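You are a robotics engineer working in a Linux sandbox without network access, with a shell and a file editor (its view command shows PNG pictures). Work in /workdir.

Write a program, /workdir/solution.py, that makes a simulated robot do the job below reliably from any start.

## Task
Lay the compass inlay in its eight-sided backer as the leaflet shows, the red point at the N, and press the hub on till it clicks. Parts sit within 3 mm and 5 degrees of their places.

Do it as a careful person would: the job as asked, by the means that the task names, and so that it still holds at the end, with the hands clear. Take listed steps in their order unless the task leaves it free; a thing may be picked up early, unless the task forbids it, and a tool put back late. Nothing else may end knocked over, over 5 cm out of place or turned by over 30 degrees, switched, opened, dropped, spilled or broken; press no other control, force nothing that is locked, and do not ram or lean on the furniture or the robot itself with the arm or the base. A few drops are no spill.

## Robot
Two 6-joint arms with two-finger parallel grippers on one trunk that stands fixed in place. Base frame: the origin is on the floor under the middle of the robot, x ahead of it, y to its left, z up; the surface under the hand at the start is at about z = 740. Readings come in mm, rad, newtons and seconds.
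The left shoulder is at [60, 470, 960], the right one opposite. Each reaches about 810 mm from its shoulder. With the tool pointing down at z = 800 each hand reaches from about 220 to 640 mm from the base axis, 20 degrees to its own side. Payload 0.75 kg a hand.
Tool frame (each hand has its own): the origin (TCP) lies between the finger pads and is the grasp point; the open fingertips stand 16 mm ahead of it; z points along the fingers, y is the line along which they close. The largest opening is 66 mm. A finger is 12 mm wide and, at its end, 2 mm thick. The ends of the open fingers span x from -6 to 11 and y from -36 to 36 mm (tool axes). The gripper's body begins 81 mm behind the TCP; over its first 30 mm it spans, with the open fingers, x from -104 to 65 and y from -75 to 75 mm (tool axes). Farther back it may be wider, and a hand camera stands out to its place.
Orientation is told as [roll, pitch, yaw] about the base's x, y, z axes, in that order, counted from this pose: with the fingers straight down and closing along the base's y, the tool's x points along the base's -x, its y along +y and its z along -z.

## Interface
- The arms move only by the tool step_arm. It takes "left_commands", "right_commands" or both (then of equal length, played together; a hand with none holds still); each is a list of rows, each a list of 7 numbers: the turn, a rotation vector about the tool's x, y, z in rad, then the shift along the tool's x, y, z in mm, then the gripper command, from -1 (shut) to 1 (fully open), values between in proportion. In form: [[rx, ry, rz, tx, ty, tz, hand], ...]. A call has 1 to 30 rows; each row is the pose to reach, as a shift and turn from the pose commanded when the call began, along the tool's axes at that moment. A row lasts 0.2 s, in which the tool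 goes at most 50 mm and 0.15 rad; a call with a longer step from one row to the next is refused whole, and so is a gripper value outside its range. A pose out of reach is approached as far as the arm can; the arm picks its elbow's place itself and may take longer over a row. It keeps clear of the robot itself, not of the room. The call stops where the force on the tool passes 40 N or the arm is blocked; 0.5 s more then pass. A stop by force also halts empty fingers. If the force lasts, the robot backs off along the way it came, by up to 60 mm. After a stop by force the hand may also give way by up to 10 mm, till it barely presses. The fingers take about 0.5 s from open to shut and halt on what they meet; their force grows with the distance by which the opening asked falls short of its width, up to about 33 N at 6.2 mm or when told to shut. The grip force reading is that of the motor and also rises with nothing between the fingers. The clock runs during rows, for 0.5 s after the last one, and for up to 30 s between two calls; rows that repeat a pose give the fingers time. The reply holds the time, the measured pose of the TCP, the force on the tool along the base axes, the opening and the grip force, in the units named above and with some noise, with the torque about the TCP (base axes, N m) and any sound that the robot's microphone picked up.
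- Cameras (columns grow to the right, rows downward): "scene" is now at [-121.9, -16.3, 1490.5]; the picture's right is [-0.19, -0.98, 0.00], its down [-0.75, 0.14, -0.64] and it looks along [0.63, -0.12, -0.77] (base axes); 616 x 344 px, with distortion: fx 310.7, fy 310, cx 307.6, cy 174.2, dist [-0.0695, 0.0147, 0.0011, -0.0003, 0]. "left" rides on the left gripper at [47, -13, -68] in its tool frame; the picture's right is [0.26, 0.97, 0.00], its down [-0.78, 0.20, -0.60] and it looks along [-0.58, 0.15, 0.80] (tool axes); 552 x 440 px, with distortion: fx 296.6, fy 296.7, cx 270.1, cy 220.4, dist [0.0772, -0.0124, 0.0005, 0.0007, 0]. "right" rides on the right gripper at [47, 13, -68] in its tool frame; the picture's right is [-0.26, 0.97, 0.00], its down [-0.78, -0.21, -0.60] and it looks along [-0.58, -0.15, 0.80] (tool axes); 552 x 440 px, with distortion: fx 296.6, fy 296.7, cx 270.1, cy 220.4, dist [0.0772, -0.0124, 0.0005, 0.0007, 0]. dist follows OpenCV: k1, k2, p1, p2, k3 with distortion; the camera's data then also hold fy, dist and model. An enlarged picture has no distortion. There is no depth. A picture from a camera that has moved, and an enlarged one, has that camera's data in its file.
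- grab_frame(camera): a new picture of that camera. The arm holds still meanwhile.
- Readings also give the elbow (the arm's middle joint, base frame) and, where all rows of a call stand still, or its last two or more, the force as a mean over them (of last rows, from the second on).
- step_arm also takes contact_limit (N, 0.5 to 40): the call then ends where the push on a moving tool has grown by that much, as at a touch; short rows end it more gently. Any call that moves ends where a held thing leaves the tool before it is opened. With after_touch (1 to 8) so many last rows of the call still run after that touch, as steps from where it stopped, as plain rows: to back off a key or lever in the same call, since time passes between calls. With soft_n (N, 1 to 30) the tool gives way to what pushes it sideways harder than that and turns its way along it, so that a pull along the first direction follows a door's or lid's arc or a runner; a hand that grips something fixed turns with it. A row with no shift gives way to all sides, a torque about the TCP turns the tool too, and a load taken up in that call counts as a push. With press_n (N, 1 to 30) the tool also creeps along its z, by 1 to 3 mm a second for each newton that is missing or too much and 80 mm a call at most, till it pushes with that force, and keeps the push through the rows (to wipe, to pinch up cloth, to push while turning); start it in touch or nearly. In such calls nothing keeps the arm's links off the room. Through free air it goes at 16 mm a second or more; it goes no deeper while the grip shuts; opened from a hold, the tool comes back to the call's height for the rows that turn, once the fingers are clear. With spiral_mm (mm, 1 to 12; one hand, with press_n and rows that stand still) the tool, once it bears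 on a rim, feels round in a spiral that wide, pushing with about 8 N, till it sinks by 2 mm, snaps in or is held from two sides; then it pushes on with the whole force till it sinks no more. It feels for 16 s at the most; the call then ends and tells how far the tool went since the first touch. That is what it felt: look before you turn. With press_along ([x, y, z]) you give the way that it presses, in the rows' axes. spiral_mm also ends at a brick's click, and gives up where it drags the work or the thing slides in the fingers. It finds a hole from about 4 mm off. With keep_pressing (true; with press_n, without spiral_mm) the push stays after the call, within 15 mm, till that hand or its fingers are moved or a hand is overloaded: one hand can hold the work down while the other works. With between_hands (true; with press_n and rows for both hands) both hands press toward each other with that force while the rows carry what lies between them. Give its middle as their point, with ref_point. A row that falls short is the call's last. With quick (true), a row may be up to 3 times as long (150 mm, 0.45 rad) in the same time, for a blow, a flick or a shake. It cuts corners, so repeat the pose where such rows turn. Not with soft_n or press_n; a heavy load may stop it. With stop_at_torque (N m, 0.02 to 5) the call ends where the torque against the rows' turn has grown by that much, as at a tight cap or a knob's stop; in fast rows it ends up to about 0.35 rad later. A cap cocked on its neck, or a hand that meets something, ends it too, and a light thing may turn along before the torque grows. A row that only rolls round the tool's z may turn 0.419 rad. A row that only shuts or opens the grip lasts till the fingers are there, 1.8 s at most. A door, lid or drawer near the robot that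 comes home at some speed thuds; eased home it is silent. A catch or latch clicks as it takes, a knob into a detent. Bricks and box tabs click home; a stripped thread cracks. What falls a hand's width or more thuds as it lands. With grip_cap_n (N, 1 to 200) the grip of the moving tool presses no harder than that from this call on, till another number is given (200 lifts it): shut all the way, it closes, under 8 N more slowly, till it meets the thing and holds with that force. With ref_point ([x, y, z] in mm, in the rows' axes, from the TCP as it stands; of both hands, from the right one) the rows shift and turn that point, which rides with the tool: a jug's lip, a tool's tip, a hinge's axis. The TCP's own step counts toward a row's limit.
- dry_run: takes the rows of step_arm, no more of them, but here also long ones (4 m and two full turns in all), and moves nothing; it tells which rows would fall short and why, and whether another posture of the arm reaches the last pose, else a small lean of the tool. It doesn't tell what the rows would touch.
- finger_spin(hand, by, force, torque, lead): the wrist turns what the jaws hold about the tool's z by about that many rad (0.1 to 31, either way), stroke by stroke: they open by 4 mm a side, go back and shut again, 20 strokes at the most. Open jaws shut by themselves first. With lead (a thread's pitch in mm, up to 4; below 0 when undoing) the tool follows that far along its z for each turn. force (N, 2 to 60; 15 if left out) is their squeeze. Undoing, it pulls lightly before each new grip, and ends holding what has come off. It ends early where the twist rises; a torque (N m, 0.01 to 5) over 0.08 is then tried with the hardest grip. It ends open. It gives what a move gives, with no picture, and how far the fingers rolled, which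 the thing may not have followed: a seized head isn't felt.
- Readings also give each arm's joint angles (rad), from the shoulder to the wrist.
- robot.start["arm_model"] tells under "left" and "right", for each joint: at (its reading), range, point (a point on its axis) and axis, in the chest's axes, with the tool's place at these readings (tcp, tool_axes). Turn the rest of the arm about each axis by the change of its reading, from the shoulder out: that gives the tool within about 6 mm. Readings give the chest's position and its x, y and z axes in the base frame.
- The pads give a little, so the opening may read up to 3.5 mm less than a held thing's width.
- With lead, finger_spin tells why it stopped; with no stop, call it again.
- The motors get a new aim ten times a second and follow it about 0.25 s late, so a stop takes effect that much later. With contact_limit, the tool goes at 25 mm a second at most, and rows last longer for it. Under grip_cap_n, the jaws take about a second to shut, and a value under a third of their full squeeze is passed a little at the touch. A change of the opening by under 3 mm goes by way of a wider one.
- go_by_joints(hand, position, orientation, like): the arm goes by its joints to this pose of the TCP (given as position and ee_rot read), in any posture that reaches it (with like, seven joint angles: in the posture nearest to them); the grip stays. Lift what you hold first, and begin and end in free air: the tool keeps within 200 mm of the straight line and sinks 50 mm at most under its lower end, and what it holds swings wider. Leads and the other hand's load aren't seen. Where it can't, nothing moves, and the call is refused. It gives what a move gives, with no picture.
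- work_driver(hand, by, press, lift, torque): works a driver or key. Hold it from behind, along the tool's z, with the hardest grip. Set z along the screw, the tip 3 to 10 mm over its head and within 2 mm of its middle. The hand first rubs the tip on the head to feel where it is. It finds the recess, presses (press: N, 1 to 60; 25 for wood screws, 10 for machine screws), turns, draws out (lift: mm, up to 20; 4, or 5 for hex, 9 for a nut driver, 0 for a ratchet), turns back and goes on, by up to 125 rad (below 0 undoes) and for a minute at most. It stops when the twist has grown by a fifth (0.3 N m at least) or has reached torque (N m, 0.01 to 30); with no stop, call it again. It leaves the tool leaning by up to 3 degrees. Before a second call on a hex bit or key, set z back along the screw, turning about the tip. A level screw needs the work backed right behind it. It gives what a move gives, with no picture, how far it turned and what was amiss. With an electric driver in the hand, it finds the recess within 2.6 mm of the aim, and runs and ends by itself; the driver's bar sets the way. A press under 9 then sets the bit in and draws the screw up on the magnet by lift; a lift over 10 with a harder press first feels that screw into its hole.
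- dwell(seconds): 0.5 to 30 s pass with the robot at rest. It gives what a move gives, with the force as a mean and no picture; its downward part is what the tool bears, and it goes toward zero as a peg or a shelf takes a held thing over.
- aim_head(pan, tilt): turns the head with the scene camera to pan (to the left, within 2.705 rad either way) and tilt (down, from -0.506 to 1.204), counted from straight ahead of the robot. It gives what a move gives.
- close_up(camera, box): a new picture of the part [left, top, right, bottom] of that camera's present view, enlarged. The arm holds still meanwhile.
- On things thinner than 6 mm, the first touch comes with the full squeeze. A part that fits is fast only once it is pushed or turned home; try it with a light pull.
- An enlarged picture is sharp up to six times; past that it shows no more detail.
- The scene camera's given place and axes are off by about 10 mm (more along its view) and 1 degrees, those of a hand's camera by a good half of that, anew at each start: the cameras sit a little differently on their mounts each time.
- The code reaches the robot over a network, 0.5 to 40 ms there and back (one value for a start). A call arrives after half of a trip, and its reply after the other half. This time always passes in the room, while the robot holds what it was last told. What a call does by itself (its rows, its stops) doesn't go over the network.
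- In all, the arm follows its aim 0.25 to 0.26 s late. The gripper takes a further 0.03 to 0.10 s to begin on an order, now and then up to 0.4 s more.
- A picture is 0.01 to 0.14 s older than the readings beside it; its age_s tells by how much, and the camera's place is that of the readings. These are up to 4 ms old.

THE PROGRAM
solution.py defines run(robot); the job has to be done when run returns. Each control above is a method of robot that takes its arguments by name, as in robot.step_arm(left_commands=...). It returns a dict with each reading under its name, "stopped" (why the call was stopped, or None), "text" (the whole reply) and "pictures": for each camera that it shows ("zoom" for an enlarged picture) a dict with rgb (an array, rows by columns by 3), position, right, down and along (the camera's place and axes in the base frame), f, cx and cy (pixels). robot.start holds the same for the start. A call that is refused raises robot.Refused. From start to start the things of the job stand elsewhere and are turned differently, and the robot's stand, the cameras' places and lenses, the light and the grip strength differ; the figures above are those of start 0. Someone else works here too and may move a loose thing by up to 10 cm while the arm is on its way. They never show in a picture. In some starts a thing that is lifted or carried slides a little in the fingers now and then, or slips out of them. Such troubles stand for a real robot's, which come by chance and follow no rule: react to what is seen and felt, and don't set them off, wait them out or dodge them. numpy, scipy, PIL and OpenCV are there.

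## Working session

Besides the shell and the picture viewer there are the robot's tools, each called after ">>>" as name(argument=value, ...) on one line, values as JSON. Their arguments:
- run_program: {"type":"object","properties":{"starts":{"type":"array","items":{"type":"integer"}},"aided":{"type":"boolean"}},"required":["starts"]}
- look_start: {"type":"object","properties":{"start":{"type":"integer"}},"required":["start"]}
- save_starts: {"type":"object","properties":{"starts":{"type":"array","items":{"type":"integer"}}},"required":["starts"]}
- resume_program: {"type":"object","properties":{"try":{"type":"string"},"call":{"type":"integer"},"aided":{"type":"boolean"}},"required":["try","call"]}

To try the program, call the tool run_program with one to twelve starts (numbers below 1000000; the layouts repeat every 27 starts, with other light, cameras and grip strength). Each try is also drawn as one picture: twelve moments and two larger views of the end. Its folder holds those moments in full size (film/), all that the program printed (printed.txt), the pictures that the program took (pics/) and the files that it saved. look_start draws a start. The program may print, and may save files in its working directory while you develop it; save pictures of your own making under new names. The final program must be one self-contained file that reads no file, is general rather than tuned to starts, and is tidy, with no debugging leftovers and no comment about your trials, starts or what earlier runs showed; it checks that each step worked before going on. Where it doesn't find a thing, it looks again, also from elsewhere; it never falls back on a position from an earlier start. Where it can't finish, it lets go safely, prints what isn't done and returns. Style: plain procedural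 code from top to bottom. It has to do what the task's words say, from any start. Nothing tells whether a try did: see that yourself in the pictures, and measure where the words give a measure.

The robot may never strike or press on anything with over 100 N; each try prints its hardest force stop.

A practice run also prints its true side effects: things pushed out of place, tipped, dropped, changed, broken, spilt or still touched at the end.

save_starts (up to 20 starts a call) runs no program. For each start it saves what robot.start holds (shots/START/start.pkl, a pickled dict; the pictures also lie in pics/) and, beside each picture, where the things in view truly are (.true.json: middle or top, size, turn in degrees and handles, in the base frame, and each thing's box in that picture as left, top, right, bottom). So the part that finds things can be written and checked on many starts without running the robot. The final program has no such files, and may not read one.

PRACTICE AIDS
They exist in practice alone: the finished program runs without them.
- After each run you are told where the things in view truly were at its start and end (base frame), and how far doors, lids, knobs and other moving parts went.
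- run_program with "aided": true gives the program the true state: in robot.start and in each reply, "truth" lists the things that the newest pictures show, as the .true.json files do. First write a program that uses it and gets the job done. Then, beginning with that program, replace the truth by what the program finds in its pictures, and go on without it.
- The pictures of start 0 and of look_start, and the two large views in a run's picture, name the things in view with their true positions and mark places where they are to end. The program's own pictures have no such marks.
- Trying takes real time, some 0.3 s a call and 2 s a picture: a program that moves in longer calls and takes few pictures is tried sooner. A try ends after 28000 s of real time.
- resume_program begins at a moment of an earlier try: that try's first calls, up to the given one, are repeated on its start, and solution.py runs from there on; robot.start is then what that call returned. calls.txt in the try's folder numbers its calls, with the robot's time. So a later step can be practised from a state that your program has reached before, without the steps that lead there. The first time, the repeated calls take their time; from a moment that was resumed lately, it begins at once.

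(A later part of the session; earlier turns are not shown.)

```bash
cd /workdir && cat src/e_hand.py src/f_world.py
```

```text
# ---------------------------------------------------------------- the hand cameras
def true_mount(picture, tool, width):
    """Where the camera truly sits on the tool, from how the fingers show in its picture: (agreement, pose)."""
    fits = []
    for _ in range(4):
        view, fingers = new_view(picture), [new_thing("fingers", np.eye(4), width)]
        view["camera"] = inv(tool) @ view["camera"]
        group = new_group(fingers, view["camera"], (0.007, 0.007, 0.007, 4, 4, 8))
        search(view, fingers, group)
        refine(view, fingers, [group], (5, 4, 3, 2, 2))
        hand_to_camera(view, group)
        fits.append((agreement(view, fingers, fingers, 1.5)[0], view["camera"]))
    return max(fits, key=lambda fit: fit[0])


def finger_shadow(lens, size, mount, width):
    """Where the fingers hide the picture."""
    mask = np.zeros(size, np.uint8)
    for rings in finger_rings(width, 62, 0):
        fill(mask, [cv2.convexHull(np.float32(pixels(lens, carry(inv(mount), rings.reshape(-1, 3)))))[:, 0]], 1)
    return cv2.dilate(mask, np.ones((9, 9))) > 0


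def new_arm(world, side):
    robot = world["robot"]
    arm = {"world": world, "robot": robot, "side": side, "opening": 66.0, "heard": "", "held": None, "grip": None, "parked": False,
           "errors": np.zeros((7, 6)), "covariance": np.diag(LINK_ERRORS.ravel() ** 2), "sightings": [], "offset": np.eye(4)}
    take_readings(arm, robot.start)
    arm["aim"], arm["mount"] = arm["joints"], None
    return arm


def assembly_of(world):
    return [thing for thing in world["things"] if thing["kind"] == "backer" or thing["place"] is not None]


def loose_in(world):
    return [thing for thing in world["things"] if thing["kind"] != "backer" and thing["place"] is None]


def group_of(members, doubt, flat=False):
    """A piece, or the backer with what sits in it, whose pose may be off by about so much."""
    first = members[0]
    turn, tipping = doubt / (150 if first["kind"] == "backer" else 40), not (flat or lies_flat(first))
    return new_group(members, shifted(*corners_of(first).mean(0)), (turn * tipping, turn * tipping, turn, doubt, doubt, doubt * tipping))


def fit_again(view, things, members, doubt, flat=False):
    """Seek things that aren't where they were thought to be. They stay as they were if they aren't found."""
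    before = [thing["pose"] for thing in members]
    for _ in range(2):
        group = group_of(members, doubt, flat)
        search(view, things, group)
        refine(view, things, [group])
        if agreement(view, things, members)[0] > FITS:
            return True
        for thing, old in zip(members, before):
            thing["pose"] = old
    return False


def fit_held(view, arm, things):
    """Measure how the held piece sits in the fingers: it may have slid along the pads, or tipped between them."""
    piece, tool, fits = arm["held"], view["camera"] @ inv(arm["mount"]), []
    spin = piece["kind"] != "hub"
    for spread in ((0.012, 0.03, 0.02 * spin, 1.5, 0.7, 1.5), (0.015, 0.2, 0.04 * spin, 6, 0.8, 4), (0.02, 0.5, 0.08 * spin, 14, 1, 8),
                   (0.25, 0.1, 0.25 * spin, 3, 3, 3)):
        piece["pose"] = tool @ arm["grip"]
        group = new_group([piece], tool @ shifted(*FINGERTIP), spread)
        search(view, things + [piece], group)
        refine(view, things + [piece], [group])
        share, count = agreement(view, things + [piece], [piece])
        fits.append((share * (count > 30) - 0.06 * len(fits), piece["pose"]))
        if fits[-1][0] > 0.82:
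            break
    share, found = max(fits, key=lambda fit: fit[0])
    note("held", [fit[0] for fit in fits])
    if share > FITS - 0.1:
        arm["grip"] = inv(tool) @ found
    piece["pose"] = tool @ arm["grip"]
    return share > FITS - 0.1


def look(world, arm):
    """Take a picture with the hand camera, and correct by it the arm, what it holds and the things in view."""
    view = new_view(world["robot"].grab_frame(camera=arm["side"])["pictures"][arm["side"]])
    arm["offset"] = np.eye(4)
    expected, slopes = error_slopes(arm, arm["joints"])
    view["camera"] = expected @ arm["mount"]
    view["blind"] |= finger_shadow(view["lens"], view["blind"].shape, arm["mount"], arm["width"])
    things = [thing for thing in world["things"] if thing is not arm["held"]]
    if arm["held"]:
        view["holds"] = fit_held(view, arm, things)
        view["clear"], view["blind"] = view["blind"], view["blind"] | shown(view, [arm["held"]], 5)
    prior = 2 * slopes @ arm["covariance"] @ slopes.T + np.diag([0.005] * 3 + [0.8] * 3) ** 2
    whole = new_group(things, shifted(*expected[:3, 3]), prior)
    groups = [group_of(members, members[0]["doubt"]) for members in [[thing] for thing in loose_in(world) if thing is not arm["held"]] + [assembly_of(world)]]
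    search(view, things, whole)
    groups = [group for group in groups if in_view(view, group["members"][0])]
    spread = refine(view, things, [whole] + groups, (8, 6, 4, 3, 2, 2))[:6, :6]
    hand_to_camera(view, whole)
    view["found"], good = [], 0
    for members in (group["members"] for group in groups):
        share, count = agreement(view, things, members)
        if count > 25 and (share > FITS or fit_again(view, things, members, 8)):
            view["found"].append(members[0])
            members[0]["doubt"], good = 1.0, good + count * (share > FITS)
        elif count > 80:
            world["stale"] = True
    if good > 100:
        add_sighting(arm, expected, view["camera"] @ inv(arm["mount"]), prior, spread)
    arm["offset"] = view["camera"] @ inv(arm["mount"]) @ inv(tool_of(arm))
    return view


def add_sighting(arm, expected, found, prior, spread):
    """Keep what a picture told of the tool's pose beyond what was expected of it."""
    information = inv(spread) - inv(prior)
    evidence = inv(spread) @ np.r_[twist(found @ inv(expected))[:3], (found - expected)[:3, 3]]
    blur = inv(np.eye(6) + information @ np.diag([0.003] * 3 + [0.5] * 3) ** 2)
    arm["sightings"].append((arm["joints"], expected, blur @ information, blur @ evidence))
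    learn_errors(arm)


def sees(view, thing):
    return any(thing is other for other in view["found"])


# ---------------------------------------------------------------- the map
def head_views(robot):
    """The whole picture of the head camera, and enlarged ones that cover the area."""
    whole = new_view(robot.grab_frame(camera="scene")["pictures"]["scene"])
    size = np.array(whole["blind"].shape[::-1])
    corners = project(whole, [(x, y, TABLE) for x in (AREA[0][0] + 30, AREA[0][1] - 20) for y in AREA[1]])
    low, high, box = np.maximum(corners.min(0), 0), np.minimum(corners.max(0), size), size * whole["lens"][0, 0] / 1100
    starts = [np.linspace(low[k], high[k] - box[k], int(np.ceil((high - low)[k] / (box[k] - 6)))) for k in (0, 1)]
    return [whole] + [new_view(robot.close_up(camera="scene", box=[int(value) for value in (x, y, x + box[0], y + box[1])])["pictures"]["zoom"])
                      for x, y in itertools.product(*starts)]


def still_there(view, things, members):
    """Fit things anew where they were last seen; false if they aren't there."""
    if agreement(view, things, members)[0] < 0.8:
        fit_again(view, things, members, 6, True)
    refine(view, things, [group_of(members, 2, True)], (3, 2, 2))
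    return agreement(view, things, members)[0] > 0.72


def clicked(world):
    """Whether the hub has been heard to click on, and not to come off again."""
    heard = world["arms"]["left"]["heard"]
    return max(heard.rfind("snap"), heard.rfind("click")) > heard.rfind("pop")


def stays_seated(world, view, piece):
    return clicked(world) if piece["kind"] == "hub" else agreement(view, world["things"], [piece])[0] > 0.45


def survey(world):
    """With the hands out of the way, find the backer and the pieces with the head camera."""
    for arm in world["arms"].values():
        if not arm["parked"]:
            park(arm)
    first = world["head"] is None
    if first:
        pan, tilt = (0, 0.8) + RANDOM.uniform(-0.1, 0.1, 2) * (world["troubles"] > 0)
        world["robot"].aim_head(pan=pan, tilt=tilt)
    views = head_views(world["robot"])
    view, rough = (even_colours(mosaic(views, scale)) for scale in (1.0, 2.0))
    backer, given = world["things"][0], view["camera"]
    if not first:
        view["camera"] = rough["camera"] = world["head"] @ given
    if first or not still_there(view, assembly_of(world), assembly_of(world)):
        find_backer(view, rough, assembly_of(world))
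    if first:
        true_up(view, [backer], (8, 6, 4, 3, 2))
        rough["camera"] = view["camera"]
    if agreement(view, assembly_of(world), [backer])[0] < 0.5:
        raise RuntimeError("the backer isn't found")
    world["things"] = [backer] + [thing for thing in world["things"][1:] if (
        still_there(view, world["things"], [thing]) if thing["place"] is None else stays_seated(world, view, thing))]
    for tumbled in (False, True):
        find_pieces(view, rough, world["things"], tumbled)
    if first:
        true_up(view, world["things"], (3, 2, 2))
        rough["camera"], world["head"] = view["camera"], view["camera"] @ inv(given)
        world["home"] = backer["pose"][:2, 3].copy()
    for thing in world["things"]:
        thing["doubt"] = 1.0 if thing["place"] is not None or lies_flat(thing) else 6.0
    map_table(world, rough)
    world["stale"] = False


def seek(world):
    """Look for missing pieces from elsewhere: with the hand cameras, from high over the table."""
    for arm, (x, y, yaw) in itertools.product(world["arms"].values(), ((470, 180, 0), (420, 330, -1.4), (480, 250, 1.2), (500, 200, 2.6))):
        if missing_from(world["things"]):
            take_turn(world, arm)
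            arm["opening"], sign = 66.0, SIDES[arm["side"]]
            travel(arm, level(*(x, y * sign) + RANDOM.uniform(-25, 25, 2), TABLE + 190, yaw * sign) @ DOWN)
            seen = look(world, arm)
            view, rough = (even_colours(mosaic([seen], scale)) for scale in (1.0, 2.0))
            find_pieces(view, rough, world["things"], True)
    world["stale"], world["lost"] = False, len(missing_from(world["things"]))


def room_map(blocked):
    """How far each cell is from the nearest blocked one."""
    return cv2.distanceTransform(np.uint8(~blocked), cv2.DIST_L2, 5)


def map_table(world, rough):
    """Note where the table is bare, and how far each pixel of the head camera is from things that may be tall."""
    bare = np.uint8(greenish(rough["image"]) | shown(rough, world["things"], 5))
    brightest, dimmest = rough["image"].max(2), rough["image"].min(2)
    grey = (brightest - dimmest < 0.2 * brightest) & (brightest > 85) & (brightest < 215)
    tall = ~(bare | cv2.morphologyEx(np.uint8(grey), cv2.MORPH_OPEN, np.ones((7, 7)))).astype(bool)
    tall[int(project(rough, (STAND + 15, 0, TABLE))[1]):] = False
    tall = cv2.morphologyEx(np.uint8(tall), cv2.MORPH_OPEN, np.ones((2, 2)))
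    tall = cv2.morphologyEx(cv2.morphologyEx(tall, cv2.MORPH_CLOSE, np.ones((9, 9))), cv2.MORPH_OPEN, np.ones((9, 9))) > 0
    x, y = np.meshgrid(*(np.arange(*span) for span in AREA), indexing="ij")
    at = project(rough, np.stack([x, y, np.full(x.shape, TABLE)], -1))
    world["bare"] = look_up(cv2.morphologyEx(bare, cv2.MORPH_CLOSE, np.ones((3, 3))), at, cv2.INTER_NEAREST) > 0
    world["room"] = dict(rough, image=2 * np.minimum(room_map(tall), 100) - 2 * room_map(~tall))


def heights_round(world, piece):
    """How high the stand and the things on the table are, with a wider margin round the other loose pieces."""
    held = [arm["held"] for arm in world["arms"].values()]
    known = assembly_of(world) + [piece] * (not any(piece is other for other in held))
    heights = np.maximum(height_map(known), height_map([other for other in loose_in(world) if other is not piece], 3))
    heights[:int(STAND - AREA[0][0])] = 90
    return heights


@functools.lru_cache(maxsize=256)
def hand_points(width):
    """Points on the fingers, the camera, the gripper's body and the wrist, in the tool frame."""
    rings = np.vstack(finger_rings(width, 0, 4, 9, 15, 22, 32, 46, 62))
    camera = list(itertools.product((30, 66), (-30, 0, 30), (-62,)))
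    body = list(itertools.product((-104, -60, -20, 20, 65), (-75, -37, 0, 37, 75), (-77, -115)))
    wrist = list(itertools.product((-50, 50), (-50, 50), (-160, -200)))
    return np.vstack([rings.reshape(-1, 3), ((rings + np.roll(rings, 1, 1)) / 2).reshape(-1, 3), camera, body, wrist])


def hand_fits(heights, tool, opening):
    points = carry(tool, hand_points(opening))
    return (points[:, 2] - TABLE - heights[cells(points)]).min() > 2.5


def hand_room(world, tool):
    """How far the hand is from where the head camera can't rule out something tall; below 0 if it is in there."""
    points = carry(tool, hand_points(66))
    rooms = [look_up(world["room"]["image"], project(world["room"], where)[None])[0] for where in (points, raised(points[:, :2], TABLE))]
    return np.max(rooms + [points[:, 2] - TABLE - 220], axis=0).min()


def take_turn(world, arm):
    """Only one hand at a time is over the table."""
    for other in world["arms"].values():
        if other is not arm and not other["parked"]:
            park(other)
    arm["parked"] = False
```

```bash
cd /workdir && cat src/g_handling.py
```

```text
# ---------------------------------------------------------------- picking up and putting down
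def slice_of(kind, stance, along):
    """The points of a piece in this stance that lie beside a finger so far along it."""
    points = carry(stances(kind)[stance], edge_points(kind))
    return points[abs(points[:, 0] - along) < 6]


def new_grasp(kind, stance, along, height, turn, pitch=0.0, roll=0.0):
    """The tool's pose in a piece's frame, with the fingertips so far along it and so high, and the width there."""
    across = slice_of(kind, stance, along)[:, 1]
    tool = level(along, (across.min() + across.max()) / 2, height, turn) @ pose((0, pitch, 0)) @ pose((roll, 0, 0))
    return {"tool": inv(stances(kind)[stance]) @ tool @ DOWN @ shifted(*-FINGERTIP), "width": np.ptp(across)}


def seat_grasps(kind):
    """The grasps from straight above that leave the fingers room beside the seated pieces, the best first."""
    if kind == "hub":
        return [new_grasp(kind, 0, 0, HUB_SIDE - 6.5, turn) for turn in np.arange(8) * np.pi / 4]
    alongs, depth = {"short": ((1, 1), 7.5), "brown": ((15, -15), 10)}.get(kind, ((0, 0), 10))
    return [new_grasp(kind, 0, along, HEIGHT - depth, turn) for along, turn in zip(alongs, (0, np.pi))]


@functools.lru_cache(maxsize=None)
def all_grasps(kind, stance):
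    """Grasps that are good enough to carry a piece to another spot, as (cost, grasp), the best first."""
    alongs = (0,) if kind == "hub" else (0, -18, 18, -34, 34) if kind in BORDERS else (0, -11, 11, 22)
    turns = [(turn, 0) for turn in range(0, 360, 30)] if (kind, stance) == ("hub", 0) else itertools.product((0, 180), (0, -18, 18))
    grasps, frame = [], stances(kind)[stance]
    for along, (turn, skew), pitch, roll in itertools.product(alongs, turns, range(-42, 43, 7), range(-30, 31, 6)):
        grasp, top = new_grasp(kind, stance, along, 0, *np.radians([turn + skew, pitch, roll])), min(slice_of(kind, stance, along)[:, 2].max(), HUB_SIDE)
        opened, shut = (carry(frame @ grasp["tool"], np.reshape(finger_rings(grasp["width"] + extra, 0), (8, 3)))[:, 2] for extra in (14, 0))
        height = max(3.5 - opened.min(), top - 12 - shut.max())
        if height + max(shut[:4].min(), shut[4:].min()) < top - 5:
            cost = abs(along) / 3 + abs(skew) / 1.5 + abs(pitch) / 3 + (pitch / 14) ** 2 + abs(roll) * 0.8 + (roll / 6) ** 2
            grasps.append((cost, dict(grasp, tool=inv(frame) @ shifted(0, 0, height) @ frame @ grasp["tool"])))
            if (pitch, roll) == (0, 0):     # the same by the upper edge alone, for where something lies close
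                grasps.append((cost + 8, dict(grasp, tool=inv(frame) @ shifted(0, 0, top - 5) @ frame @ grasp["tool"])))
    return sorted(grasps, key=lambda pair: pair[0])


def whim(world):
    """A chance share of a cost, so that what went wrong isn't tried the same way again."""
    return RANDOM.uniform(0, 6 * max(0, world["troubles"] - 1))


def room_to_grasp(arm, heights, where, grasp):
    """The opening with which the arm can take this grasp on a piece that lies there, or None."""
    tool = where @ grasp["tool"]
    if margin_of(joints_for(arm["side"], tool)) > -0.5:
        opening = next((opening for opening in np.round(grasp["width"]) + (22, 17, 13, 9, 7) if hand_fits(heights, tool, opening)), None)
        if opening and reaches(arm, tool, shifted(0, 0, CLEAR + 5) @ tool):
            return opening
    return None


def any_grasp(world, arm, piece):
    """The arm's best way to pick a piece up, as (cost, grasp, opening), or None."""
    heights, best = heights_round(world, piece), None
    for cost, grasp in all_grasps(piece["kind"], stance_of(piece)):
        if best and cost >= best[0]:
            break
        opening = room_to_grasp(arm, heights, piece["pose"], grasp)
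        if opening:
            crowding = max(0, 15 - hand_room(world, piece["pose"] @ grasp["tool"]))
            cost += crowding + (grasp["width"] + 22 - opening) / 2 + whim(world)
            best = (cost, grasp, opening) if crowding < 40 and (not best or cost < best[0]) else best
    return best


def seat_of(world, place):
    """The pose in which a piece sits at this place."""
    _, eighths, distance = PLACES[place]
    return world["things"][0]["pose"] @ level(0, 0, FLOOR, eighths * np.pi / 4) @ shifted(distance, 0, 0)


def entry_poses(kind):
    """A piece's way into its pocket, in the frame of its seat: tilted, one end first, along the pocket and down."""
    if kind == "hub":
        return [shifted(0, 0, height) for height in (34, 24, 3, -4)]
    pivot, tilt, start = {"brown": (BORDER[1][0], 0.16, -3), "orange": (BORDER[0][0], -0.11, 7),
                          "short": (SHORT[2][0], 0.13, -6)}.get(kind, (LONG[2][0], 0.10, -7))
    push = 4 * np.sign(pivot)
    return [shifted(pivot + slide, 0, height) @ pose((0, angle, 0)) @ shifted(-pivot, 0, 0)
            for slide, height, angle in ((start, 28, tilt), (start, 9, tilt), (start, 0.5, tilt), (push, 0, tilt), (push, -1.5, 0), (0, -4, 0))]


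def grasps_for(world, place):
    """The seat grasps with which the left hand reaches this place."""
    kind, seat = PLACES[place][0], seat_of(world, place)
    return [grasp for grasp in seat_grasps(kind)
            if reaches(world["arms"]["left"], *[seat @ step @ grasp["tool"] for step in entry_poses(kind)], margin=0.02)]


def seat_grasp(world, heights, where, grasps):
    """The first of these grasps that the left hand can take on a piece that lies there, with its opening, or None."""
    for grasp in grasps:
        opening = room_to_grasp(world["arms"]["left"], heights, where, grasp)
        if opening and hand_room(world, where @ grasp["tool"]) > 8:
            return grasp, opening
    return None


def find_spot(world, arm, grasps):
    """A free spot for the held piece, off the backer's way, where the left hand can take one of the grasps, if any are given."""
    piece = arm["held"]
    heights, stance, base = heights_round(world, piece), stances(piece["kind"])[stance_of(piece)], base_of(piece)
    outline = carry(stance, edge_points(piece["kind"]))[::5]
    if stance_of(piece):    # with room to tip it over
        outline = np.vstack([outline + (0, y, 0) for y in (-12, 10, 32, 54)])
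    room, spots = room_map((heights > 0) | ~world["bare"] | world["way"]), []
    for x, y in itertools.product(np.arange(250, 700, 14), np.arange(-560, 600, 14)):
        outs = [np.hypot(x - SHOULDER[0], y - SHOULDER[1] * SIDES[side]) for side in {arm["side"], "left" if grasps else arm["side"]}]
        if 270 < min(outs) and max(outs) < 680 and room[cells([(x, y)])][0] > 22:
            strain = sum(max(0, out - 530) for out in outs) / 4 + norm(base[:2, 3] - (x, y)) / 25 + whim(world)
            for yaw in np.arange(16) * np.pi / 8:
                spot = level(x, y, TABLE, yaw)
                gap = room[cells(carry(spot, outline))].min()
                if gap > 9:
                    spots.append((strain + max(0, 28 - gap) + abs(wrap(yaw - yaw_of(base))), spot @ stance))
    for _, spot in sorted(spots, key=lambda pair: pair[0]):
        tool = spot @ inv(arm["grip"])
        if (margin_of(joints_for(arm["side"], tool)) > -0.3 and hand_room(world, tool) > 15
                and hand_fits(heights, shifted(0, 0, 4) @ tool, round(arm["width"]) + 16)
                and reaches(arm, tool, shifted(0, 0, CLEAR + 5) @ tool, margin=0.05)
                and (not grasps or seat_grasp(world, heights, spot, grasps))):
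            return spot
    return None


def miss_of(arm, target):
    """From the fingertips to where they should be."""
    return carry(target, FINGERTIP) - carry(tool_of(arm), FINGERTIP)


def pick_up(world, arm, piece, grasp, opening):
    take_turn(world, arm)
    arm["opening"] = opening
    for _ in range(2):
        travel(arm, lifted(arm, piece["pose"] @ grasp["tool"], max(CLEAR, corners_of(piece)[:, 2].max() - TABLE + 18)))
        if not sees(look(world, arm), piece):
            raise RuntimeError(f"the {piece['kind']} piece isn't where it was")
        target = piece["pose"] @ grasp["tool"]
        if norm(miss_of(arm, target)[:2]) < 10:
            break
    glide(arm, shifted(0, 0, 25) @ target, target)
    if 2 < norm(miss_of(arm, target)) < 7:
        glide(arm, target)
    if norm(miss_of(arm, target)) > 5:
        raise RuntimeError(f"the fingers don't get down beside the {piece['kind']} piece")
    set_fingers(arm, 0)
    piece["doubt"] = 4.0
    if arm["width"] < 0.5 * grasp["width"]:
        raise RuntimeError(f"the fingers missed the {piece['kind']} piece")
    arm["held"], arm["taken from"], arm["grip"] = piece, piece["pose"], inv(tool_of(arm)) @ piece["pose"]
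    arm["grip"][1, 3] = inv(grasp["tool"])[1, 3]
    glide(arm, lifted(arm, shifted(0, 0, 20) @ tool_of(arm), CLEAR))


def let_go(arm, extra):
    """Open the fingers by so much."""
    arm["held"].update(pose=tool_of(arm) @ arm["grip"], doubt=3.0)
    set_fingers(arm, min(66, arm["width"] + extra))
    arm["held"] = None


def tip_over(arm, piece):
    """Turn the piece that lies between the open fingers by a quarter, pushing its upper edge round its far lower one."""
    base, section = base_of(piece), slice_of(piece["kind"], stance_of(piece), 0)
    lever = np.array([section[:, 1].min() - 3 - section[:, 1].max(), section[:, 2].max() - 7])
    set_fingers(arm, 48)
    tool, path = tool_of(arm), []
    for angle in np.linspace(0, -1.25, 6):
        tip = carry(pose((angle, 0, 0), (0, section[:, 1].max() + 24, 0)), (0, *lever))
        path.append(shifted(*(carry(base, tip) - carry(tool, FINGERTIP))) @ tool)
    glide(arm, *path, pace=3)
    arm["world"]["stale"] = True


def put_down(world, arm, grasps=()):
    """Lay the held piece on a free spot, else back where it came from, and turn it up if it lies on its side."""
    piece = arm["held"]
    spots = (find_spot(world, arm, wanted) for wanted in ([grasps, ()] if grasps and stance_of(piece) == 0 else [()]))
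    spot = next((spot for spot in spots if spot is not None), arm["taken from"])
    note("put", spot[:2, 3], np.degrees(yaw_of(spot)), spot is arm["taken from"])
    target = spot @ inv(arm["grip"])
    travel(arm, lifted(arm, target, 30))
    glide(arm, shifted(0, 0, 8) @ target, shifted(0, 0, -1.5) @ target, pace=6)
    if miss_of(arm, target)[2] < -9 and world["troubles"] < 3:
        raise RuntimeError("something lies on the spot")
    let_go(arm, 14)
    piece["pose"] = spot if spot is arm["taken from"] else flattened(piece)
    if stance_of(piece) and spot is not arm["taken from"]:
        tip_over(arm, piece)
    glide(arm, lifted(arm, tool_of(arm), CLEAR + 10))
    if spot is arm["taken from"]:
        raise RuntimeError(f"there is no free spot for the {piece['kind']} piece")


def move_aside(world, wanted, grasps=()):
    """Carry a piece to a free spot with whichever hand takes it best; if none can, carry off a piece that hems it in."""
    for piece in sorted(loose_in(world), key=lambda piece: norm((piece["pose"] - wanted["pose"])[:3, 3])):
        ways = [(any_grasp(world, arm, piece), arm) for arm in world["arms"].values()
                if norm((piece["pose"] - wanted["pose"])[:3, 3]) < 90
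                and np.hypot(*(piece["pose"][:3, 3] - SHOULDER * (1, SIDES[arm["side"]], 1))[:2]) < 820]
        ways = [(way[0] + 3 * (arm["side"] == "right"), arm, way[1:]) for way, arm in ways if way]
        if ways:
            _, arm, way = min(ways, key=lambda choice: choice[0])
            pick_up(world, arm, piece, *way)
            look(world, arm)
            return put_down(world, arm, grasps if piece is wanted else ())
    raise RuntimeError(f"no hand can take the {wanted['kind']} piece")
```

```bash
cd /workdir && cat src/h_job.py; cat dev/tail.py dev/mk.sh dev/sum.sh
```

```text
# ---------------------------------------------------------------- moving the backer
def choose_station(world):
    """Where the left hand reaches all of the backer from straight above: on the bare table, and best straight off a side."""
    backer, room = world["things"][0]["pose"], room_map(~world["bare"])
    rim, choices = raised(polygon(RIM), 0), []
    for x, y in itertools.product(np.arange(STAND + RIM, 500, 4), np.arange(100, 300, 4)):
        way = np.array([x, y]) - backer[:2, 3]
        if 400 < np.hypot(x - SHOULDER[0], y - SHOULDER[1]) < 436 and room[cells(carry(level(x, y, 0, yaw_of(backer)), rim))].min() > 10:
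            aslant = abs(wrap(8 * (np.arctan2(way[1], way[0]) - yaw_of(backer))) / 8)
            choices.append((norm(way) * (1 + 1.2 * aslant), x, y))
    if not choices:
        raise RuntimeError("there is no room for the backer within reach")
    return np.array(min(choices)[1:])


def lower_to_rim(world, grasp, opening):
    """Bring the left hand down to this pose in the backer's frame, and give that pose."""
    arm, backer = world["arms"]["left"], world["things"][0]
    take_turn(world, arm)
    arm["opening"] = opening
    travel(arm, lifted(arm, backer["pose"] @ grasp, CLEAR + 10))
    if not sees(look(world, arm), backer):
        raise RuntimeError("the backer isn't where it was")
    target = backer["pose"] @ grasp
    glide(arm, shifted(0, 0, 25) @ target, target, pace=6)
    if norm(miss_of(arm, target)) > 4:
        raise RuntimeError("the fingers don't get down at the backer's rim")
    world["stale"] = True
    return target


def side_towards(backer, way, eighths):
    """Of these sides, the one that faces this way best, as a turn of the backer's frame."""
    return max((level(0, 0, 0, k * np.pi / 4) for k in eighths), key=lambda turn: (backer["pose"] @ turn)[:3, 0] @ way)


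def draw_backer(world, goal):
    """Take the backer by its rim, at the empty side that faces the goal best, and draw it over the table."""
    arm, backer = world["arms"]["left"], world["things"][0]
    way = np.r_[goal - backer["pose"][:2, 3], 0]
    side = side_towards(backer, way, [PLACES[place][1] for place in empty_places(world) if PLACES[place][0] in BORDERS])
    grasps = [side @ level((CHANNEL[1] + RIM) / 2, 0, FLOOR + 0.5, turn) @ DOWN @ shifted(*-FINGERTIP) for turn in (np.pi / 2, -np.pi / 2)]
    target = lower_to_rim(world, min(grasps, key=lambda tool: abs(joints_to(arm, backer["pose"] @ tool)[5])), 26)
    set_fingers(arm, 0)
    glide(arm, *[shifted(*(way * share + 16 * unit(way) - (0, 0, 6))) @ target for share in (0.1, 1)], pace=7)
    moved = -miss_of(arm, target) * (1, 1, 0)
    note("drawn", arm["width"], miss_of(arm, target), way)
    move_things(assembly_of(world), shifted(*moved))
    glide(arm, shifted(*moved + (0, 0, 1)) @ target, pace=4)
    note("force")
    set_fingers(arm, 24)
    glide(arm, lifted(arm, tool_of(arm), CLEAR))


def push_backer(world, goal):
    """Push the backer towards a goal with two fingertips, at the side that faces away from it."""
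    arm, backer = world["arms"]["left"], world["things"][0]
    way = np.r_[goal - backer["pose"][:2, 3], 0]
    side = side_towards(backer, way, range(8))
    ahead, across = (backer["pose"] @ side)[:3, :2].T
    way = (way @ ahead) * (ahead + np.clip((way @ across) / (way @ ahead), -0.15, 0.15) * across)
    target = lower_to_rim(world, side @ pose((0, -0.2, 0), (-RIM - 14, 0, 10)) @ DOWN @ shifted(*-FINGERTIP), 66)
    glide(arm, shifted(*(way + 20 * unit(way) + (0, 0, 3))) @ target, pace=7)
    moved = -miss_of(arm, target) * (1, 1, 0) - 9 * ahead
    note("pushed", miss_of(arm, target), way)
    move_things(assembly_of(world), shifted(*moved))
    glide(arm, shifted(*(moved - 6 * ahead)) @ target, pace=5)
    glide(arm, lifted(arm, tool_of(arm), CLEAR))


def bring_backer(world):
    """Take the next step to get the backer within reach: clear its way, survey the way, draw it along."""
    backer, goal = world["things"][0]["pose"], choose_station(world)
    rims = np.vstack([carry(level(*at, 0, yaw_of(backer)), raised(polygon(RIM), 0)) for at in (backer[:2, 3], goal)])
    room = room_map(cover(empty_map(), rims, 1) > 0)
    world["way"] = room < 14
    blocking = [piece for piece in loose_in(world) if room[cells(carry(piece["pose"], edge_points(piece["kind"])))].min() < 12
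                and unit(piece["pose"][:2, 3] - backer[:2, 3]) @ unit(goal - backer[:2, 3]) > -0.35]
    if blocking:
        move_aside(world, max(blocking, key=lambda piece: norm(piece["pose"][:2, 3] - goal)))
    elif not all(arm["parked"] for arm in world["arms"].values()):
        survey(world)
    else:
        draw_backer(world, goal)
        world["way"][:] = False


# ---------------------------------------------------------------- laying the pieces
def empty_places(world):
    return [place for place in range(len(PLACES)) if place not in [thing["place"] for thing in world["things"]]]


def seat_piece(world, place):
    """Set the held piece into its place."""
    arm, kind = world["arms"]["left"], PLACES[place][0]
    entry = entry_poses(kind)
    travel(arm, seat_of(world, place) @ shifted(0, 0, 4) @ entry[0] @ inv(arm["grip"]))
    for _ in range(4):
        view = look(world, arm)
        if not view["holds"] or not sees(view, world["things"][0]):
            raise RuntimeError(f"the {kind} piece doesn't show over its place")
        path = [seat_of(world, place) @ step @ inv(arm["grip"]) for step in entry]
        glide(arm, *path[:2], pace=5)
        note("over", arm, world, place)
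        glide(arm, *path[2:], pace=2)
        note("in", arm, world, place)
        if (inv(seat_of(world, place)) @ tool_of(arm) @ arm["grip"])[2, 3] < (4 if kind == "hub" else 1.3):
            return
        glide(arm, path[0])
    raise RuntimeError(f"the {kind} piece doesn't go in")


def note(*args):
    pass


def press_hub(world, place):
    """Press the held hub down, harder step by step, till it clicks."""
    arm = world["arms"]["left"]
    home = seat_of(world, place) @ inv(arm["grip"])
    for depth in (7, 10, 14):
        if not clicked(world):
            glide(arm, shifted(0, 0, -depth) @ home, pace=2)
            note("in", arm, world, place)
    if not clicked(world):
        raise RuntimeError("the hub doesn't click")


def check_seat(world, piece, place):
    """Look from the side whether a piece is down in its place; note it as seated if so, else where it lies."""
    arm, border = world["arms"]["left"], piece["kind"] in BORDERS
    piece.update(pose=seat_of(world, place), place=place, detail=PLATE - FLOOR)
    world["things"][0]["doubt"], arm["opening"] = 2.0, 66.0
    sides = [piece["pose"] @ level(0, 0, 62, turn + (not border) * np.pi / 2) @ shifted(-26, 0, 0) @ DOWN @ shifted(*-FINGERTIP) for turn in (0, np.pi)]
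    travel(arm, max(sides, key=lambda tool: min(margin_of(joints_to(arm, tool)), 0.1) - 0.01 * abs(joints_to(arm, tool) - arm["joints"]).max()))
    view = look(world, arm)
    seat = piece["pose"] = seat_of(world, place)
    group = new_group([piece], seat, (0.05, 0.05, 0, 0 if border else 1, border, 3))
    refine(view, world["things"], [group], (9, 6, 4, 3, 2))
    rise, share = (corners_of(piece) - carry(seat, shape_of(piece)["starts"]))[:, 2], agreement(view, world["things"], [piece])
    note("check", rise.max(), rise.min(), group["moved"][3:5], share)
    if clicked(world) if piece["kind"] == "hub" else share[0] > FITS and rise.max() < 2.4:
        piece["pose"] = seat
        return True
    piece.update(place=None, detail=0)
    return False


def lay(world, place):
    """Seat the held piece, let go and make sure of it."""
    arm = world["arms"]["left"]
    piece = arm["held"]
    seat_piece(world, place)
    if piece["kind"] == "hub":
        press_hub(world, place)
    let_go(arm, 6.5)
    glide(arm, lifted(arm, tool_of(arm), CLEAR + 10))
    if not check_seat(world, piece, place):
        raise RuntimeError(f"the {piece['kind']} piece doesn't sit in its place")
    world["stale"] |= place >= len(PLACES) - 2


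def fill_place(world, place):
    """Lay a piece in this place, or else bring one to where the left hand can take it there."""
    kind, grasps = PLACES[place][0], grasps_for(world, place)
    pieces = sorted((piece for piece in loose_in(world) if piece["kind"] == kind), key=lambda piece: norm(piece["pose"][:3, 3] - SHOULDER))
    if not pieces:
        world["lost"] = 0
        raise RuntimeError(f"no {kind} piece is found")
    for piece in pieces:
        way = seat_grasp(world, heights_round(world, piece), piece["pose"], grasps)
        if way:
            pick_up(world, world["arms"]["left"], piece, *way)
            return lay(world, place)
    return move_aside(world, pieces[world["troubles"] // 2 % len(pieces)], grasps)


# ---------------------------------------------------------------- the job
def calibrate(world, arm):
    """Find how the camera sits on the hand, and look at the kit from a few sides to learn the arm's errors."""
    robot, side, sign = world["robot"], arm["side"], SIDES[arm["side"]]
    share, arm["mount"] = true_mount(robot.start["pictures"][side], read_tool(robot.start, side), 66)
    take_turn(world, arm)
    for x, y, height, yaw, lean in ((440, 130, 170, -0.8, 0), (470, 130, 120, 0.6, 0), (520, 150, 100, -2.0, 0.2),
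                                    (610, 260, 90, -0.4, 0.45), (450, 260, 90, 2.0, 0)):
        outward = unit(np.array([x, y]) - SHOULDER[:2]) * (1, sign)
        travel(arm, pose(lean * np.array([outward[1], -outward[0], 0]), (x, y * sign, TABLE + height)) @ level(0, 0, 0, yaw * sign) @ DOWN)
        look(world, arm)
    if len(arm["sightings"]) < 3:
        raise RuntimeError(f"the {side} hand's camera doesn't find the kit")


def next_step(world):
    """Do the next thing that there is to do; false once all is done."""
    backer, places = world["things"][0], empty_places(world)
    unready = [arm for arm in world["arms"].values() if len(arm["sightings"]) < 3]
    strays = [piece for piece in loose_in(world) if stance_of(piece) or not lies_flat(piece)]
    if world["stale"]:
        survey(world)
    elif unready:
        calibrate(world, unready[-1])
    elif len(missing_from(world["things"])) > world["lost"]:
        seek(world)
    elif strays:
        piece = max(strays, key=lambda piece: corners_of(piece)[:, 2].mean())
        move_aside(world, piece, grasps_for(world, places[0]) if piece["kind"] == PLACES[places[0]][0] else ())
    elif not all(grasps_for(world, place) for place in places):
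        bring_backer(world)
    elif places:
        fill_place(world, places[0])
    elif norm(backer["pose"][:2, 3] - world["home"]) > 30:
        push_backer(world, world["home"] - 10 * unit(world["home"] - backer["pose"][:2, 3]))
    else:
        return False
    return True


def make_safe(world):
    """After a trouble: rise, put down what a hand still holds, and leave the table to be surveyed anew."""
    world["stale"] = True
    for arm in world["arms"].values():
        if arm["parked"]:
            continue
        send(arm, [arm["aim"]] * 2)
        if arm["held"] and arm["width"] < 8:
            world["things"], arm["held"] = [thing for thing in world["things"] if thing is not arm["held"]], None
        if not arm["held"] and arm["opening"] == 0:
            set_fingers(arm, min(66, arm["width"] + 8))
        glide(arm, lifted(arm, tool_of(arm), CLEAR + 10))
        if arm["held"]:
            go_to(arm, tool_at(arm["side"], arm["joints"]))
            look(world, arm)
            put_down(world, arm)
        park(arm)


def run(robot):
    world = {"robot": robot, "things": [new_thing("backer", shifted(0, 0, TABLE))], "way": empty_map() > 0,
             "head": None, "stale": True, "troubles": 0, "lost": 0}
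    world["arms"] = {side: new_arm(world, side) for side in SIDES}
    fewest, steps, safe = len(PLACES), 0, True
    while world["troubles"] < 14:
        try:
            if not safe:
                make_safe(world)
                safe = True
            if world["troubles"] >= 10 or steps > 70:
                break
            if not next_step(world):
                print("The inlay is laid, and the hub has clicked on.")
                return
        except (RuntimeError, robot.Refused) as trouble:
            print("Trouble:", trouble)
            note("TROUBLE " + str(trouble))
            world["troubles"], safe = world["troubles"] + 1, False
        steps += 1
        if len(empty_places(world)) < fewest:
            fewest, steps, world["troubles"] = len(empty_places(world)), 0, 0
    print("Not done:", ", ".join(PLACES[place][0] for place in empty_places(world)) or "putting the backer back")

# ======================================================== development harness
import os, sys, pickle, time, traceback
sys.path.insert(0,'/workdir/dev')
np.set_printoptions(suppress=True,precision=1,linewidth=200)
_log=open('log.txt','w',buffering=1)
def say(*a): print('[%d]'%_n[0],*a,file=_log)
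_n=[0];_t0=time.time()
class Proxy:
    def __init__(s,r): s.r=r;s.start=r.start;s.Refused=r.Refused
    def __getattr__(s,k):
        f=getattr(s.r,k)
        def g(**kw):
            o=f(**kw);_n[0]+=1
            if 'text' in o:
                x=[l for l in o['text'].split('\n') if ': [' not in l and not l.startswith(('stops so far','stopped in','t:','left_','right_','pictures'))]
                if o.get('stopped') or (x and k in('step_arm','go_by_joints')): say('REPLY',k,o.get('stopped'),x)
                _last[0]=o if 'left_wrist_force' in o else _last[0]
            return o
        return g
_last=[None]
def _draw(view,things):
    im=np.clip(view['image'],0,255).astype(np.uint8)[:,:,::-1].copy()
    sm,_=edge_samples(view,things,things)
    if len(sm['at']):
        off,ok=find_edges(view,sm,3)
        for x,o in zip(sm['at'],ok&(abs(off)<2)): cv2.circle(im,tuple(np.round(x).astype(int)),1,(0,255,0) if o else (255,0,255),-1)
    return im
def _wrap(name,pre=None,post=None):
    f=globals()[name]
    def g(*a,**k):
        if pre: pre(*a,**k)
        r=f(*a,**k)
        if post: post(r,*a,**k)
        return r
    globals()[name]=g
def _p(M): return np.r_[M[:3,3]-(0,0,TABLE),np.degrees(yaw_of(M))].round().astype(int)
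def _d(M): t=twist(M);return np.r_[np.degrees(t[:3]),t[3:]]
def _look(v,world,arm):
    os.makedirs('dbg',exist_ok=True);cv2.imwrite('dbg/%04d.jpg'%_n[0],_draw(dict(v,blind=v.get('clear',v['blind'])),world['things']))
    T=tool_of(arm);T0=inv(arm['offset'])@T
    say('  look',arm['side'][0],'found',len(v['found']),'stale' if world['stale'] else '','off',np.degrees(twist(arm['offset'])[:3]),(T-T0)[:3,3],*(['held',v['holds'],'w',arm['width'],'chg',_d(inv(_g[0])@arm['grip'])] if arm['held'] else []))
_g=[None]
_wrap('look',lambda w,a:_g.__setitem__(0,a['grip']),_look)
def _mt(world,rough): os.makedirs('dbg',exist_ok=True);cv2.imwrite('dbg/%04d_s.jpg'%_n[0],_draw(rough,world['things']))
_wrap('map_table',_mt)
_wrap('survey',None,lambda r,w:say('survey',len(w['things']),'backer',_p(w['things'][0]['pose']),'missing',missing_from(w['things']),'strays',[(p['kind'],stance_of(p),_p(base_of(p)),round(np.degrees(tilt_of(base_of(p))))) for p in loose_in(w) if stance_of(p) or not lies_flat(p)],'%.0fs'%(time.time()-_t0)))
_wrap('pick_up',lambda w,a,p,g,o:say('pick',a['side'][0],p['kind'],_p(p['pose']),'lean',np.degrees(np.arcsin((p['pose']@g['tool'])[2,:2])),'at',carry(g['tool'],FINGERTIP),'open',o),lambda r,w,a,p,g,o:say('  w',a['width'],'of %.1f'%g['width']))
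_wrap('draw_backer',lambda w,g:say('slide',g),lambda r,w,g:say('  slid',_p(w['things'][0]['pose'])))
def note(tag,*a):
    if tag in('over','in'):
        arm,world,place=a;say('  '+tag,_d(inv(seat_of(world,place))@tool_of(arm)@arm['grip']),'F',_last[0]['left_wrist_force'])
    elif tag=='force': say('  F',_last[0]['left_wrist_force'])
    elif tag.startswith('TROUBLE'): say('!!',tag)
    else: say('  '+tag,*[np.round(x,2) for x in a])
def _strip(world): return {**world,'robot':None,'arms':{k:{**a,'robot':None,'world':None} for k,a in world['arms'].items()}}
def checkpoint(world,name):
    say('== checkpoint',name,'%.0fs'%(time.time()-_t0));os.makedirs('ck',exist_ok=True);pickle.dump((_n[0],_strip(world)),open('ck/%s.pkl'%name,'wb'))
def restore(robot,path):
    _n[0],world=pickle.load(open(path,'rb'));world['robot']=robot
    for a in world['arms'].values(): a['robot']=robot;a['world']=world
    return world

_wrap('seek',None,lambda r,w:say('seek',missing_from(w['things'])))
_wrap('tip_over',lambda a,p:say('tip over'))
_wrap('lay',None,lambda r,w,p:checkpoint(w,str(p+1)))
_run=run
def run(robot):
    try: _run(Proxy(robot))
    except Exception: say(traceback.format_exc());print(traceback.format_exc()[-300:])
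    say('END %.0fs'%(time.time()-_t0))
cd /workdir/src && cat [a-y]_*.py > ../dev/lib.py
if [ -n "$1" ]; then cat ../dev/lib.py ../dev/tail.py ../dev/$1.py > ../solution.py; fi
# brief log: sh dev/sum.sh RUN [from] [to]
grep -v "look.*[0-9.] *\]$" runs/$1/log.txt | grep -v "  held \[" | awk -F'[][]' -v a=${2:-0} -v b=${3:-99999} '$2>=a && $2<=b' | sed -e 's/look \(.\) found \([0-9]*\).*held/L\2 held/' -e 's/  */ /g' | cut -c1-150
```

```bash
cd /workdir && sh dev/mk.sh main0 && python3 -c "import ast;ast.parse(open('solution.py').read())" && cat dev/main0.py; ls runs | tail -5
```

```text
018_start2
019_start0
019_start2
019_start3
019_start5
```

>>> run_program(starts=[0,2,3,5])

```text
start 0: the program ran to its end; ended at 117 s after 46 calls; force stops 0; side effects: rose point2 is still touched; picture: runs/020_start0/film.png
truly, at the start (base frame, mm): north point middle [675.0, 211.0, 751.0], turned -83.0 degrees; long point middle [564.0, 268.0, 751.0], turned -93.0 degrees; long point middle [745.0, 279.0, 751.0], turned -95.0 degrees; long point middle [560.0, 447.0, 751.0], turned -107.0 degrees; short point middle [456.0, 222.0, 751.0], turned -113.0 degrees; short point middle [507.0, 319.0, 751.0], turned 92.0 degrees; short point middle [350.0, 299.0, 751.0], turned -4.0 degrees; short point middle [456.0, 415.0, 751.0], turned -94.0 degrees; brown border piece middle [455.0, -208.0, 751.0], turned 167.0 degrees; orange border piece middle [715.0, -280.0, 751.0], turned -2.0 degrees; brown border piece middle [492.0, -368.0, 751.0], turned -1.0 degrees; orange border piece middle [639.0, -431.0, 751.0], turned 31.0 degrees; brown border piece middle [405.0, -283.0, 751.0], turned 11.0 degrees; orange border piece middle [654.0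, -202.0, 751.0], turned -8.0 degrees; brown border piece middle [657.0, -342.0, 751.0], turned 3.0 degrees; orange border piece middle [336.0, -387.0, 751.0], turned -161.0 degrees
truly, at the end (base frame, mm): north point middle [675.0, 211.0, 751.0], turned -83.0 degrees; long point middle [564.0, 268.0, 804.0], turned -93.0 degrees; long point middle [745.0, 279.0, 751.0], turned -95.0 degrees; long point middle [560.0, 447.0, 751.0], turned -107.0 degrees; short point middle [456.0, 222.0, 751.0], turned -113.0 degrees; short point middle [507.0, 319.0, 751.0], turned 92.0 degrees; short point middle [350.0, 299.0, 751.0], turned -4.0 degrees; short point middle [456.0, 415.0, 751.0], turned -94.0 degrees; brown border piece middle [455.0, -208.0, 751.0], turned 167.0 degrees; orange border piece middle [715.0, -280.0, 751.0], turned -2.0 degrees; brown border piece middle [492.0, -368.0, 751.0], turned -1.0 degrees; orange border piece middle [639.0, -431.0, 751.0], turned 31.0 degrees; brown border piece middle [405.0, -283.0, 751.0], turned 11.0 degrees; orange border piece middle [654.0, -202.0, 751.0], turned -8.0 degrees; brown border piece middle [657.0, -342.0, 751.0], turned 3.0 degrees; orange border piece middle [336.0, -387.0, 751.0], turned -161.0 degrees
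    result = getattr(arr, method)(*args, **kwds)
numpy._core._exceptions._UFuncOutputCastingError: Cannot cast ufunc 'multiply' output from dtype('float64') to dtype('bool') with casting rule 'same_kind'

start 2: the program ran to its end; ended at 159 s after 70 calls; force stops 0; side effects: rose point0 is still touched; picture: runs/020_start2/film.png
truly, at the start (base frame, mm): north point middle [625.0, 220.0, 751.0], turned -78.0 degrees; long point middle [585.0, 282.0, 751.0], turned -92.0 degrees; long point middle [724.0, 310.0, 751.0], turned -63.0 degrees; long point middle [530.0, 404.0, 751.0], turned -94.0 degrees; short point middle [506.0, 190.0, 751.0], turned -86.0 degrees; short point middle [414.0, 294.0, 751.0], turned 174.0 degrees; short point middle [486.0, 282.0, 751.0], turned -111.0 degrees; short point middle [330.0, 317.0, 751.0], turned -59.0 degrees; brown border piece middle [316.0, -49.0, 751.0], turned -86.0 degrees; orange border piece middle [669.0, -275.0, 751.0], turned 5.0 degrees; brown border piece middle [508.0, -269.0, 751.0], turned -5.0 degrees; orange border piece middle [546.0, -449.0, 751.0], turned 93.0 degrees; brown border piece middle [289.0, -219.0, 751.0], turned 112.0 degrees; orange border piece middle [614.0, -191.0, 751.0], turned 2.0 degrees; brown border piece middle [706.0, -388.0, 751.0], turned -97.0 degrees; orange border piece middle [325.0, -343.0, 751.0], turned -31.0 degrees
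truly, at the end (base frame, mm): north point middle [624.0, 220.0, 803.0], turned -79.0 degrees; long point middle [585.0, 282.0, 751.0], turned -92.0 degrees; long point middle [724.0, 310.0, 751.0], turned -63.0 degrees; long point middle [530.0, 404.0, 751.0], turned -94.0 degrees; short point middle [506.0, 190.0, 751.0], turned -86.0 degrees; short point middle [414.0, 294.0, 751.0], turned 174.0 degrees; short point middle [486.0, 282.0, 751.0], turned -111.0 degrees; short point middle [330.0, 317.0, 751.0], turned -59.0 degrees; brown border piece middle [309.0, -51.0, 751.0], turned -83.0 degrees; orange border piece middle [669.0, -275.0, 751.0], turned 5.0 degrees; brown border piece middle [508.0, -269.0, 751.0], turned -5.0 degrees; orange border piece middle [546.0, -449.0, 751.0], turned 93.0 degrees; brown border piece middle [289.0, -219.0, 751.0], turned 112.0 degrees; orange border piece middle [614.0, -191.0, 751.0], turned 2.0 degrees; brown border piece middle [706.0, -388.0, 751.0], turned -97.0 degrees; orange border piece middle [325.0, -343.0, 751.0], turned -31.0 degrees
Trouble: stopped in row 7 (left hand): the held thing left the tool; the commanded pose is now the measured one
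    result = getattr(arr, method)(*args, **kwds)
numpy._core._exceptions._UFuncOutputCastingError: Cannot cast ufunc 'multiply' output from dtype('float64') to dtype('bool') with casting rule 'same_kind'

start 3: the program ran to its end; ended at 165 s after 66 calls; force stops 0; side effects: rose point0 is still touched; picture: runs/020_start3/film.png
truly, at the start (base frame, mm): north point middle [624.0, 158.0, 751.0], turned -84.0 degrees; long point middle [654.0, 224.0, 751.0], turned -95.0 degrees; long point middle [561.0, 291.0, 751.0], turned 87.0 degrees; long point middle [551.0, 428.0, 751.0], turned 121.0 degrees; short point middle [503.0, 171.0, 751.0], turned -90.0 degrees; short point middle [399.0, 142.0, 751.0], turned -88.0 degrees; short point middle [387.0, 278.0, 751.0], turned 119.0 degrees; short point middle [460.0, 332.0, 751.0], turned 14.0 degrees; brown border piece middle [560.0, -249.0, 751.0], turned 179.0 degrees; orange border piece middle [743.0, -300.0, 751.0], turned -4.0 degrees; brown border piece middle [322.0, -268.0, 751.0], turned 141.0 degrees; orange border piece middle [649.0, -457.0, 751.0], turned 6.0 degrees; brown border piece middle [677.0, -533.0, 751.0], turned -158.0 degrees; orange border piece middle [550.0, -315.0, 751.0], turned 179.0 degrees; brown border piece middle [720.0, -361.0, 751.0], turned 5.0 degrees; orange border piece middle [429.0, -437.0, 751.0], turned 5.0 degrees
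truly, at the end (base frame, mm): north point middle [625.0, 158.0, 803.0], turned -84.0 degrees; long point middle [654.0, 224.0, 751.0], turned -95.0 degrees; long point middle [561.0, 291.0, 751.0], turned 87.0 degrees; short point middle [503.0, 171.0, 751.0], turned -90.0 degrees; short point middle [399.0, 142.0, 751.0], turned -88.0 degrees; short point middle [387.0, 278.0, 751.0], turned 119.0 degrees; short point middle [460.0, 332.0, 751.0], turned 14.0 degrees; brown border piece middle [560.0, -249.0, 751.0], turned 179.0 degrees; orange border piece middle [743.0, -300.0, 751.0], turned -4.0 degrees; brown border piece middle [322.0, -268.0, 751.0], turned 141.0 degrees; orange border piece middle [649.0, -457.0, 751.0], turned 6.0 degrees; brown border piece middle [677.0, -533.0, 751.0], turned -158.0 degrees; orange border piece middle [550.0, -315.0, 751.0], turned 179.0 degrees; brown border piece middle [720.0, -361.0, 751.0], turned 5.0 degrees; orange border piece middle [429.0, -437.0, 751.0], turned 5.0 degrees; gold hub middle [283.0, 24.0, 757.0], turned -133.0 degrees
Trouble: the fingers don't get down beside the north piece
    result = getattr(arr, method)(*args, **kwds)
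numpy._core._exceptions._UFuncOutputCastingError: Cannot cast ufunc 'multiply' output from dtype('float64') to dtype('bool') with casting rule 'same_kind'

start 5: the program ran to its end; ended at 129 s after 45 calls; force stops 0; side effects: rose point0 is still touched; picture: runs/020_start5/film.png
truly, at the start (base frame, mm): north point middle [577.0, 169.0, 751.0], turned -84.0 degrees; long point middle [668.0, 238.0, 751.0], turned -113.0 degrees; long point middle [599.0, 371.0, 751.0], turned 58.0 degrees; long point middle [750.0, 358.0, 751.0], turned 171.0 degrees; short point middle [422.0, 141.0, 751.0], turned -95.0 degrees; short point middle [414.0, 218.0, 751.0], turned -86.0 degrees; short point middle [438.0, 295.0, 751.0], turned -79.0 degrees; short point middle [400.0, 368.0, 751.0], turned 61.0 degrees; brown border piece middle [468.0, -257.0, 751.0], turned 10.0 degrees; orange border piece middle [689.0, -351.0, 751.0], turned 14.0 degrees; brown border piece middle [472.0, -395.0, 751.0], turned 1.0 degrees; orange border piece middle [647.0, -532.0, 751.0], turned -174.0 degrees; brown border piece middle [416.0, -324.0, 751.0], turned -6.0 degrees; orange border piece middle [741.0, -250.0, 751.0], turned -3.0 degrees; brown border piece middle [640.0, -445.0, 751.0], turned -26.0 degrees; orange border piece middle [499.0, -478.0, 751.0], turned -2.0 degrees
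truly, at the end (base frame, mm): north point middle [577.0, 170.0, 802.0], turned -84.0 degrees; long point middle [668.0, 238.0, 751.0], turned -113.0 degrees; long point middle [599.0, 371.0, 751.0], turned 58.0 degrees; long point middle [750.0, 358.0, 751.0], turned 171.0 degrees; short point middle [422.0, 141.0, 751.0], turned -95.0 degrees; short point middle [414.0, 218.0, 751.0], turned -86.0 degrees; short point middle [438.0, 295.0, 751.0], turned -79.0 degrees; short point middle [400.0, 368.0, 751.0], turned 61.0 degrees; brown border piece middle [468.0, -257.0, 751.0], turned 10.0 degrees; orange border piece middle [689.0, -351.0, 751.0], turned 14.0 degrees; brown border piece middle [472.0, -395.0, 751.0], turned 1.0 degrees; orange border piece middle [647.0, -532.0, 751.0], turned -174.0 degrees; brown border piece middle [416.0, -324.0, 751.0], turned -6.0 degrees; orange border piece middle [741.0, -250.0, 751.0], turned -3.0 degrees; brown border piece middle [640.0, -445.0, 751.0], turned -26.0 degrees; orange border piece middle [499.0, -478.0, 751.0], turned -2.0 degrees
    result = getattr(arr, method)(*args, **kwds)
numpy._core._exceptions._UFuncOutputCastingError: Cannot cast ufunc 'multiply' output from dtype('float64') to dtype('bool') with casting rule 'same_kind'
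```

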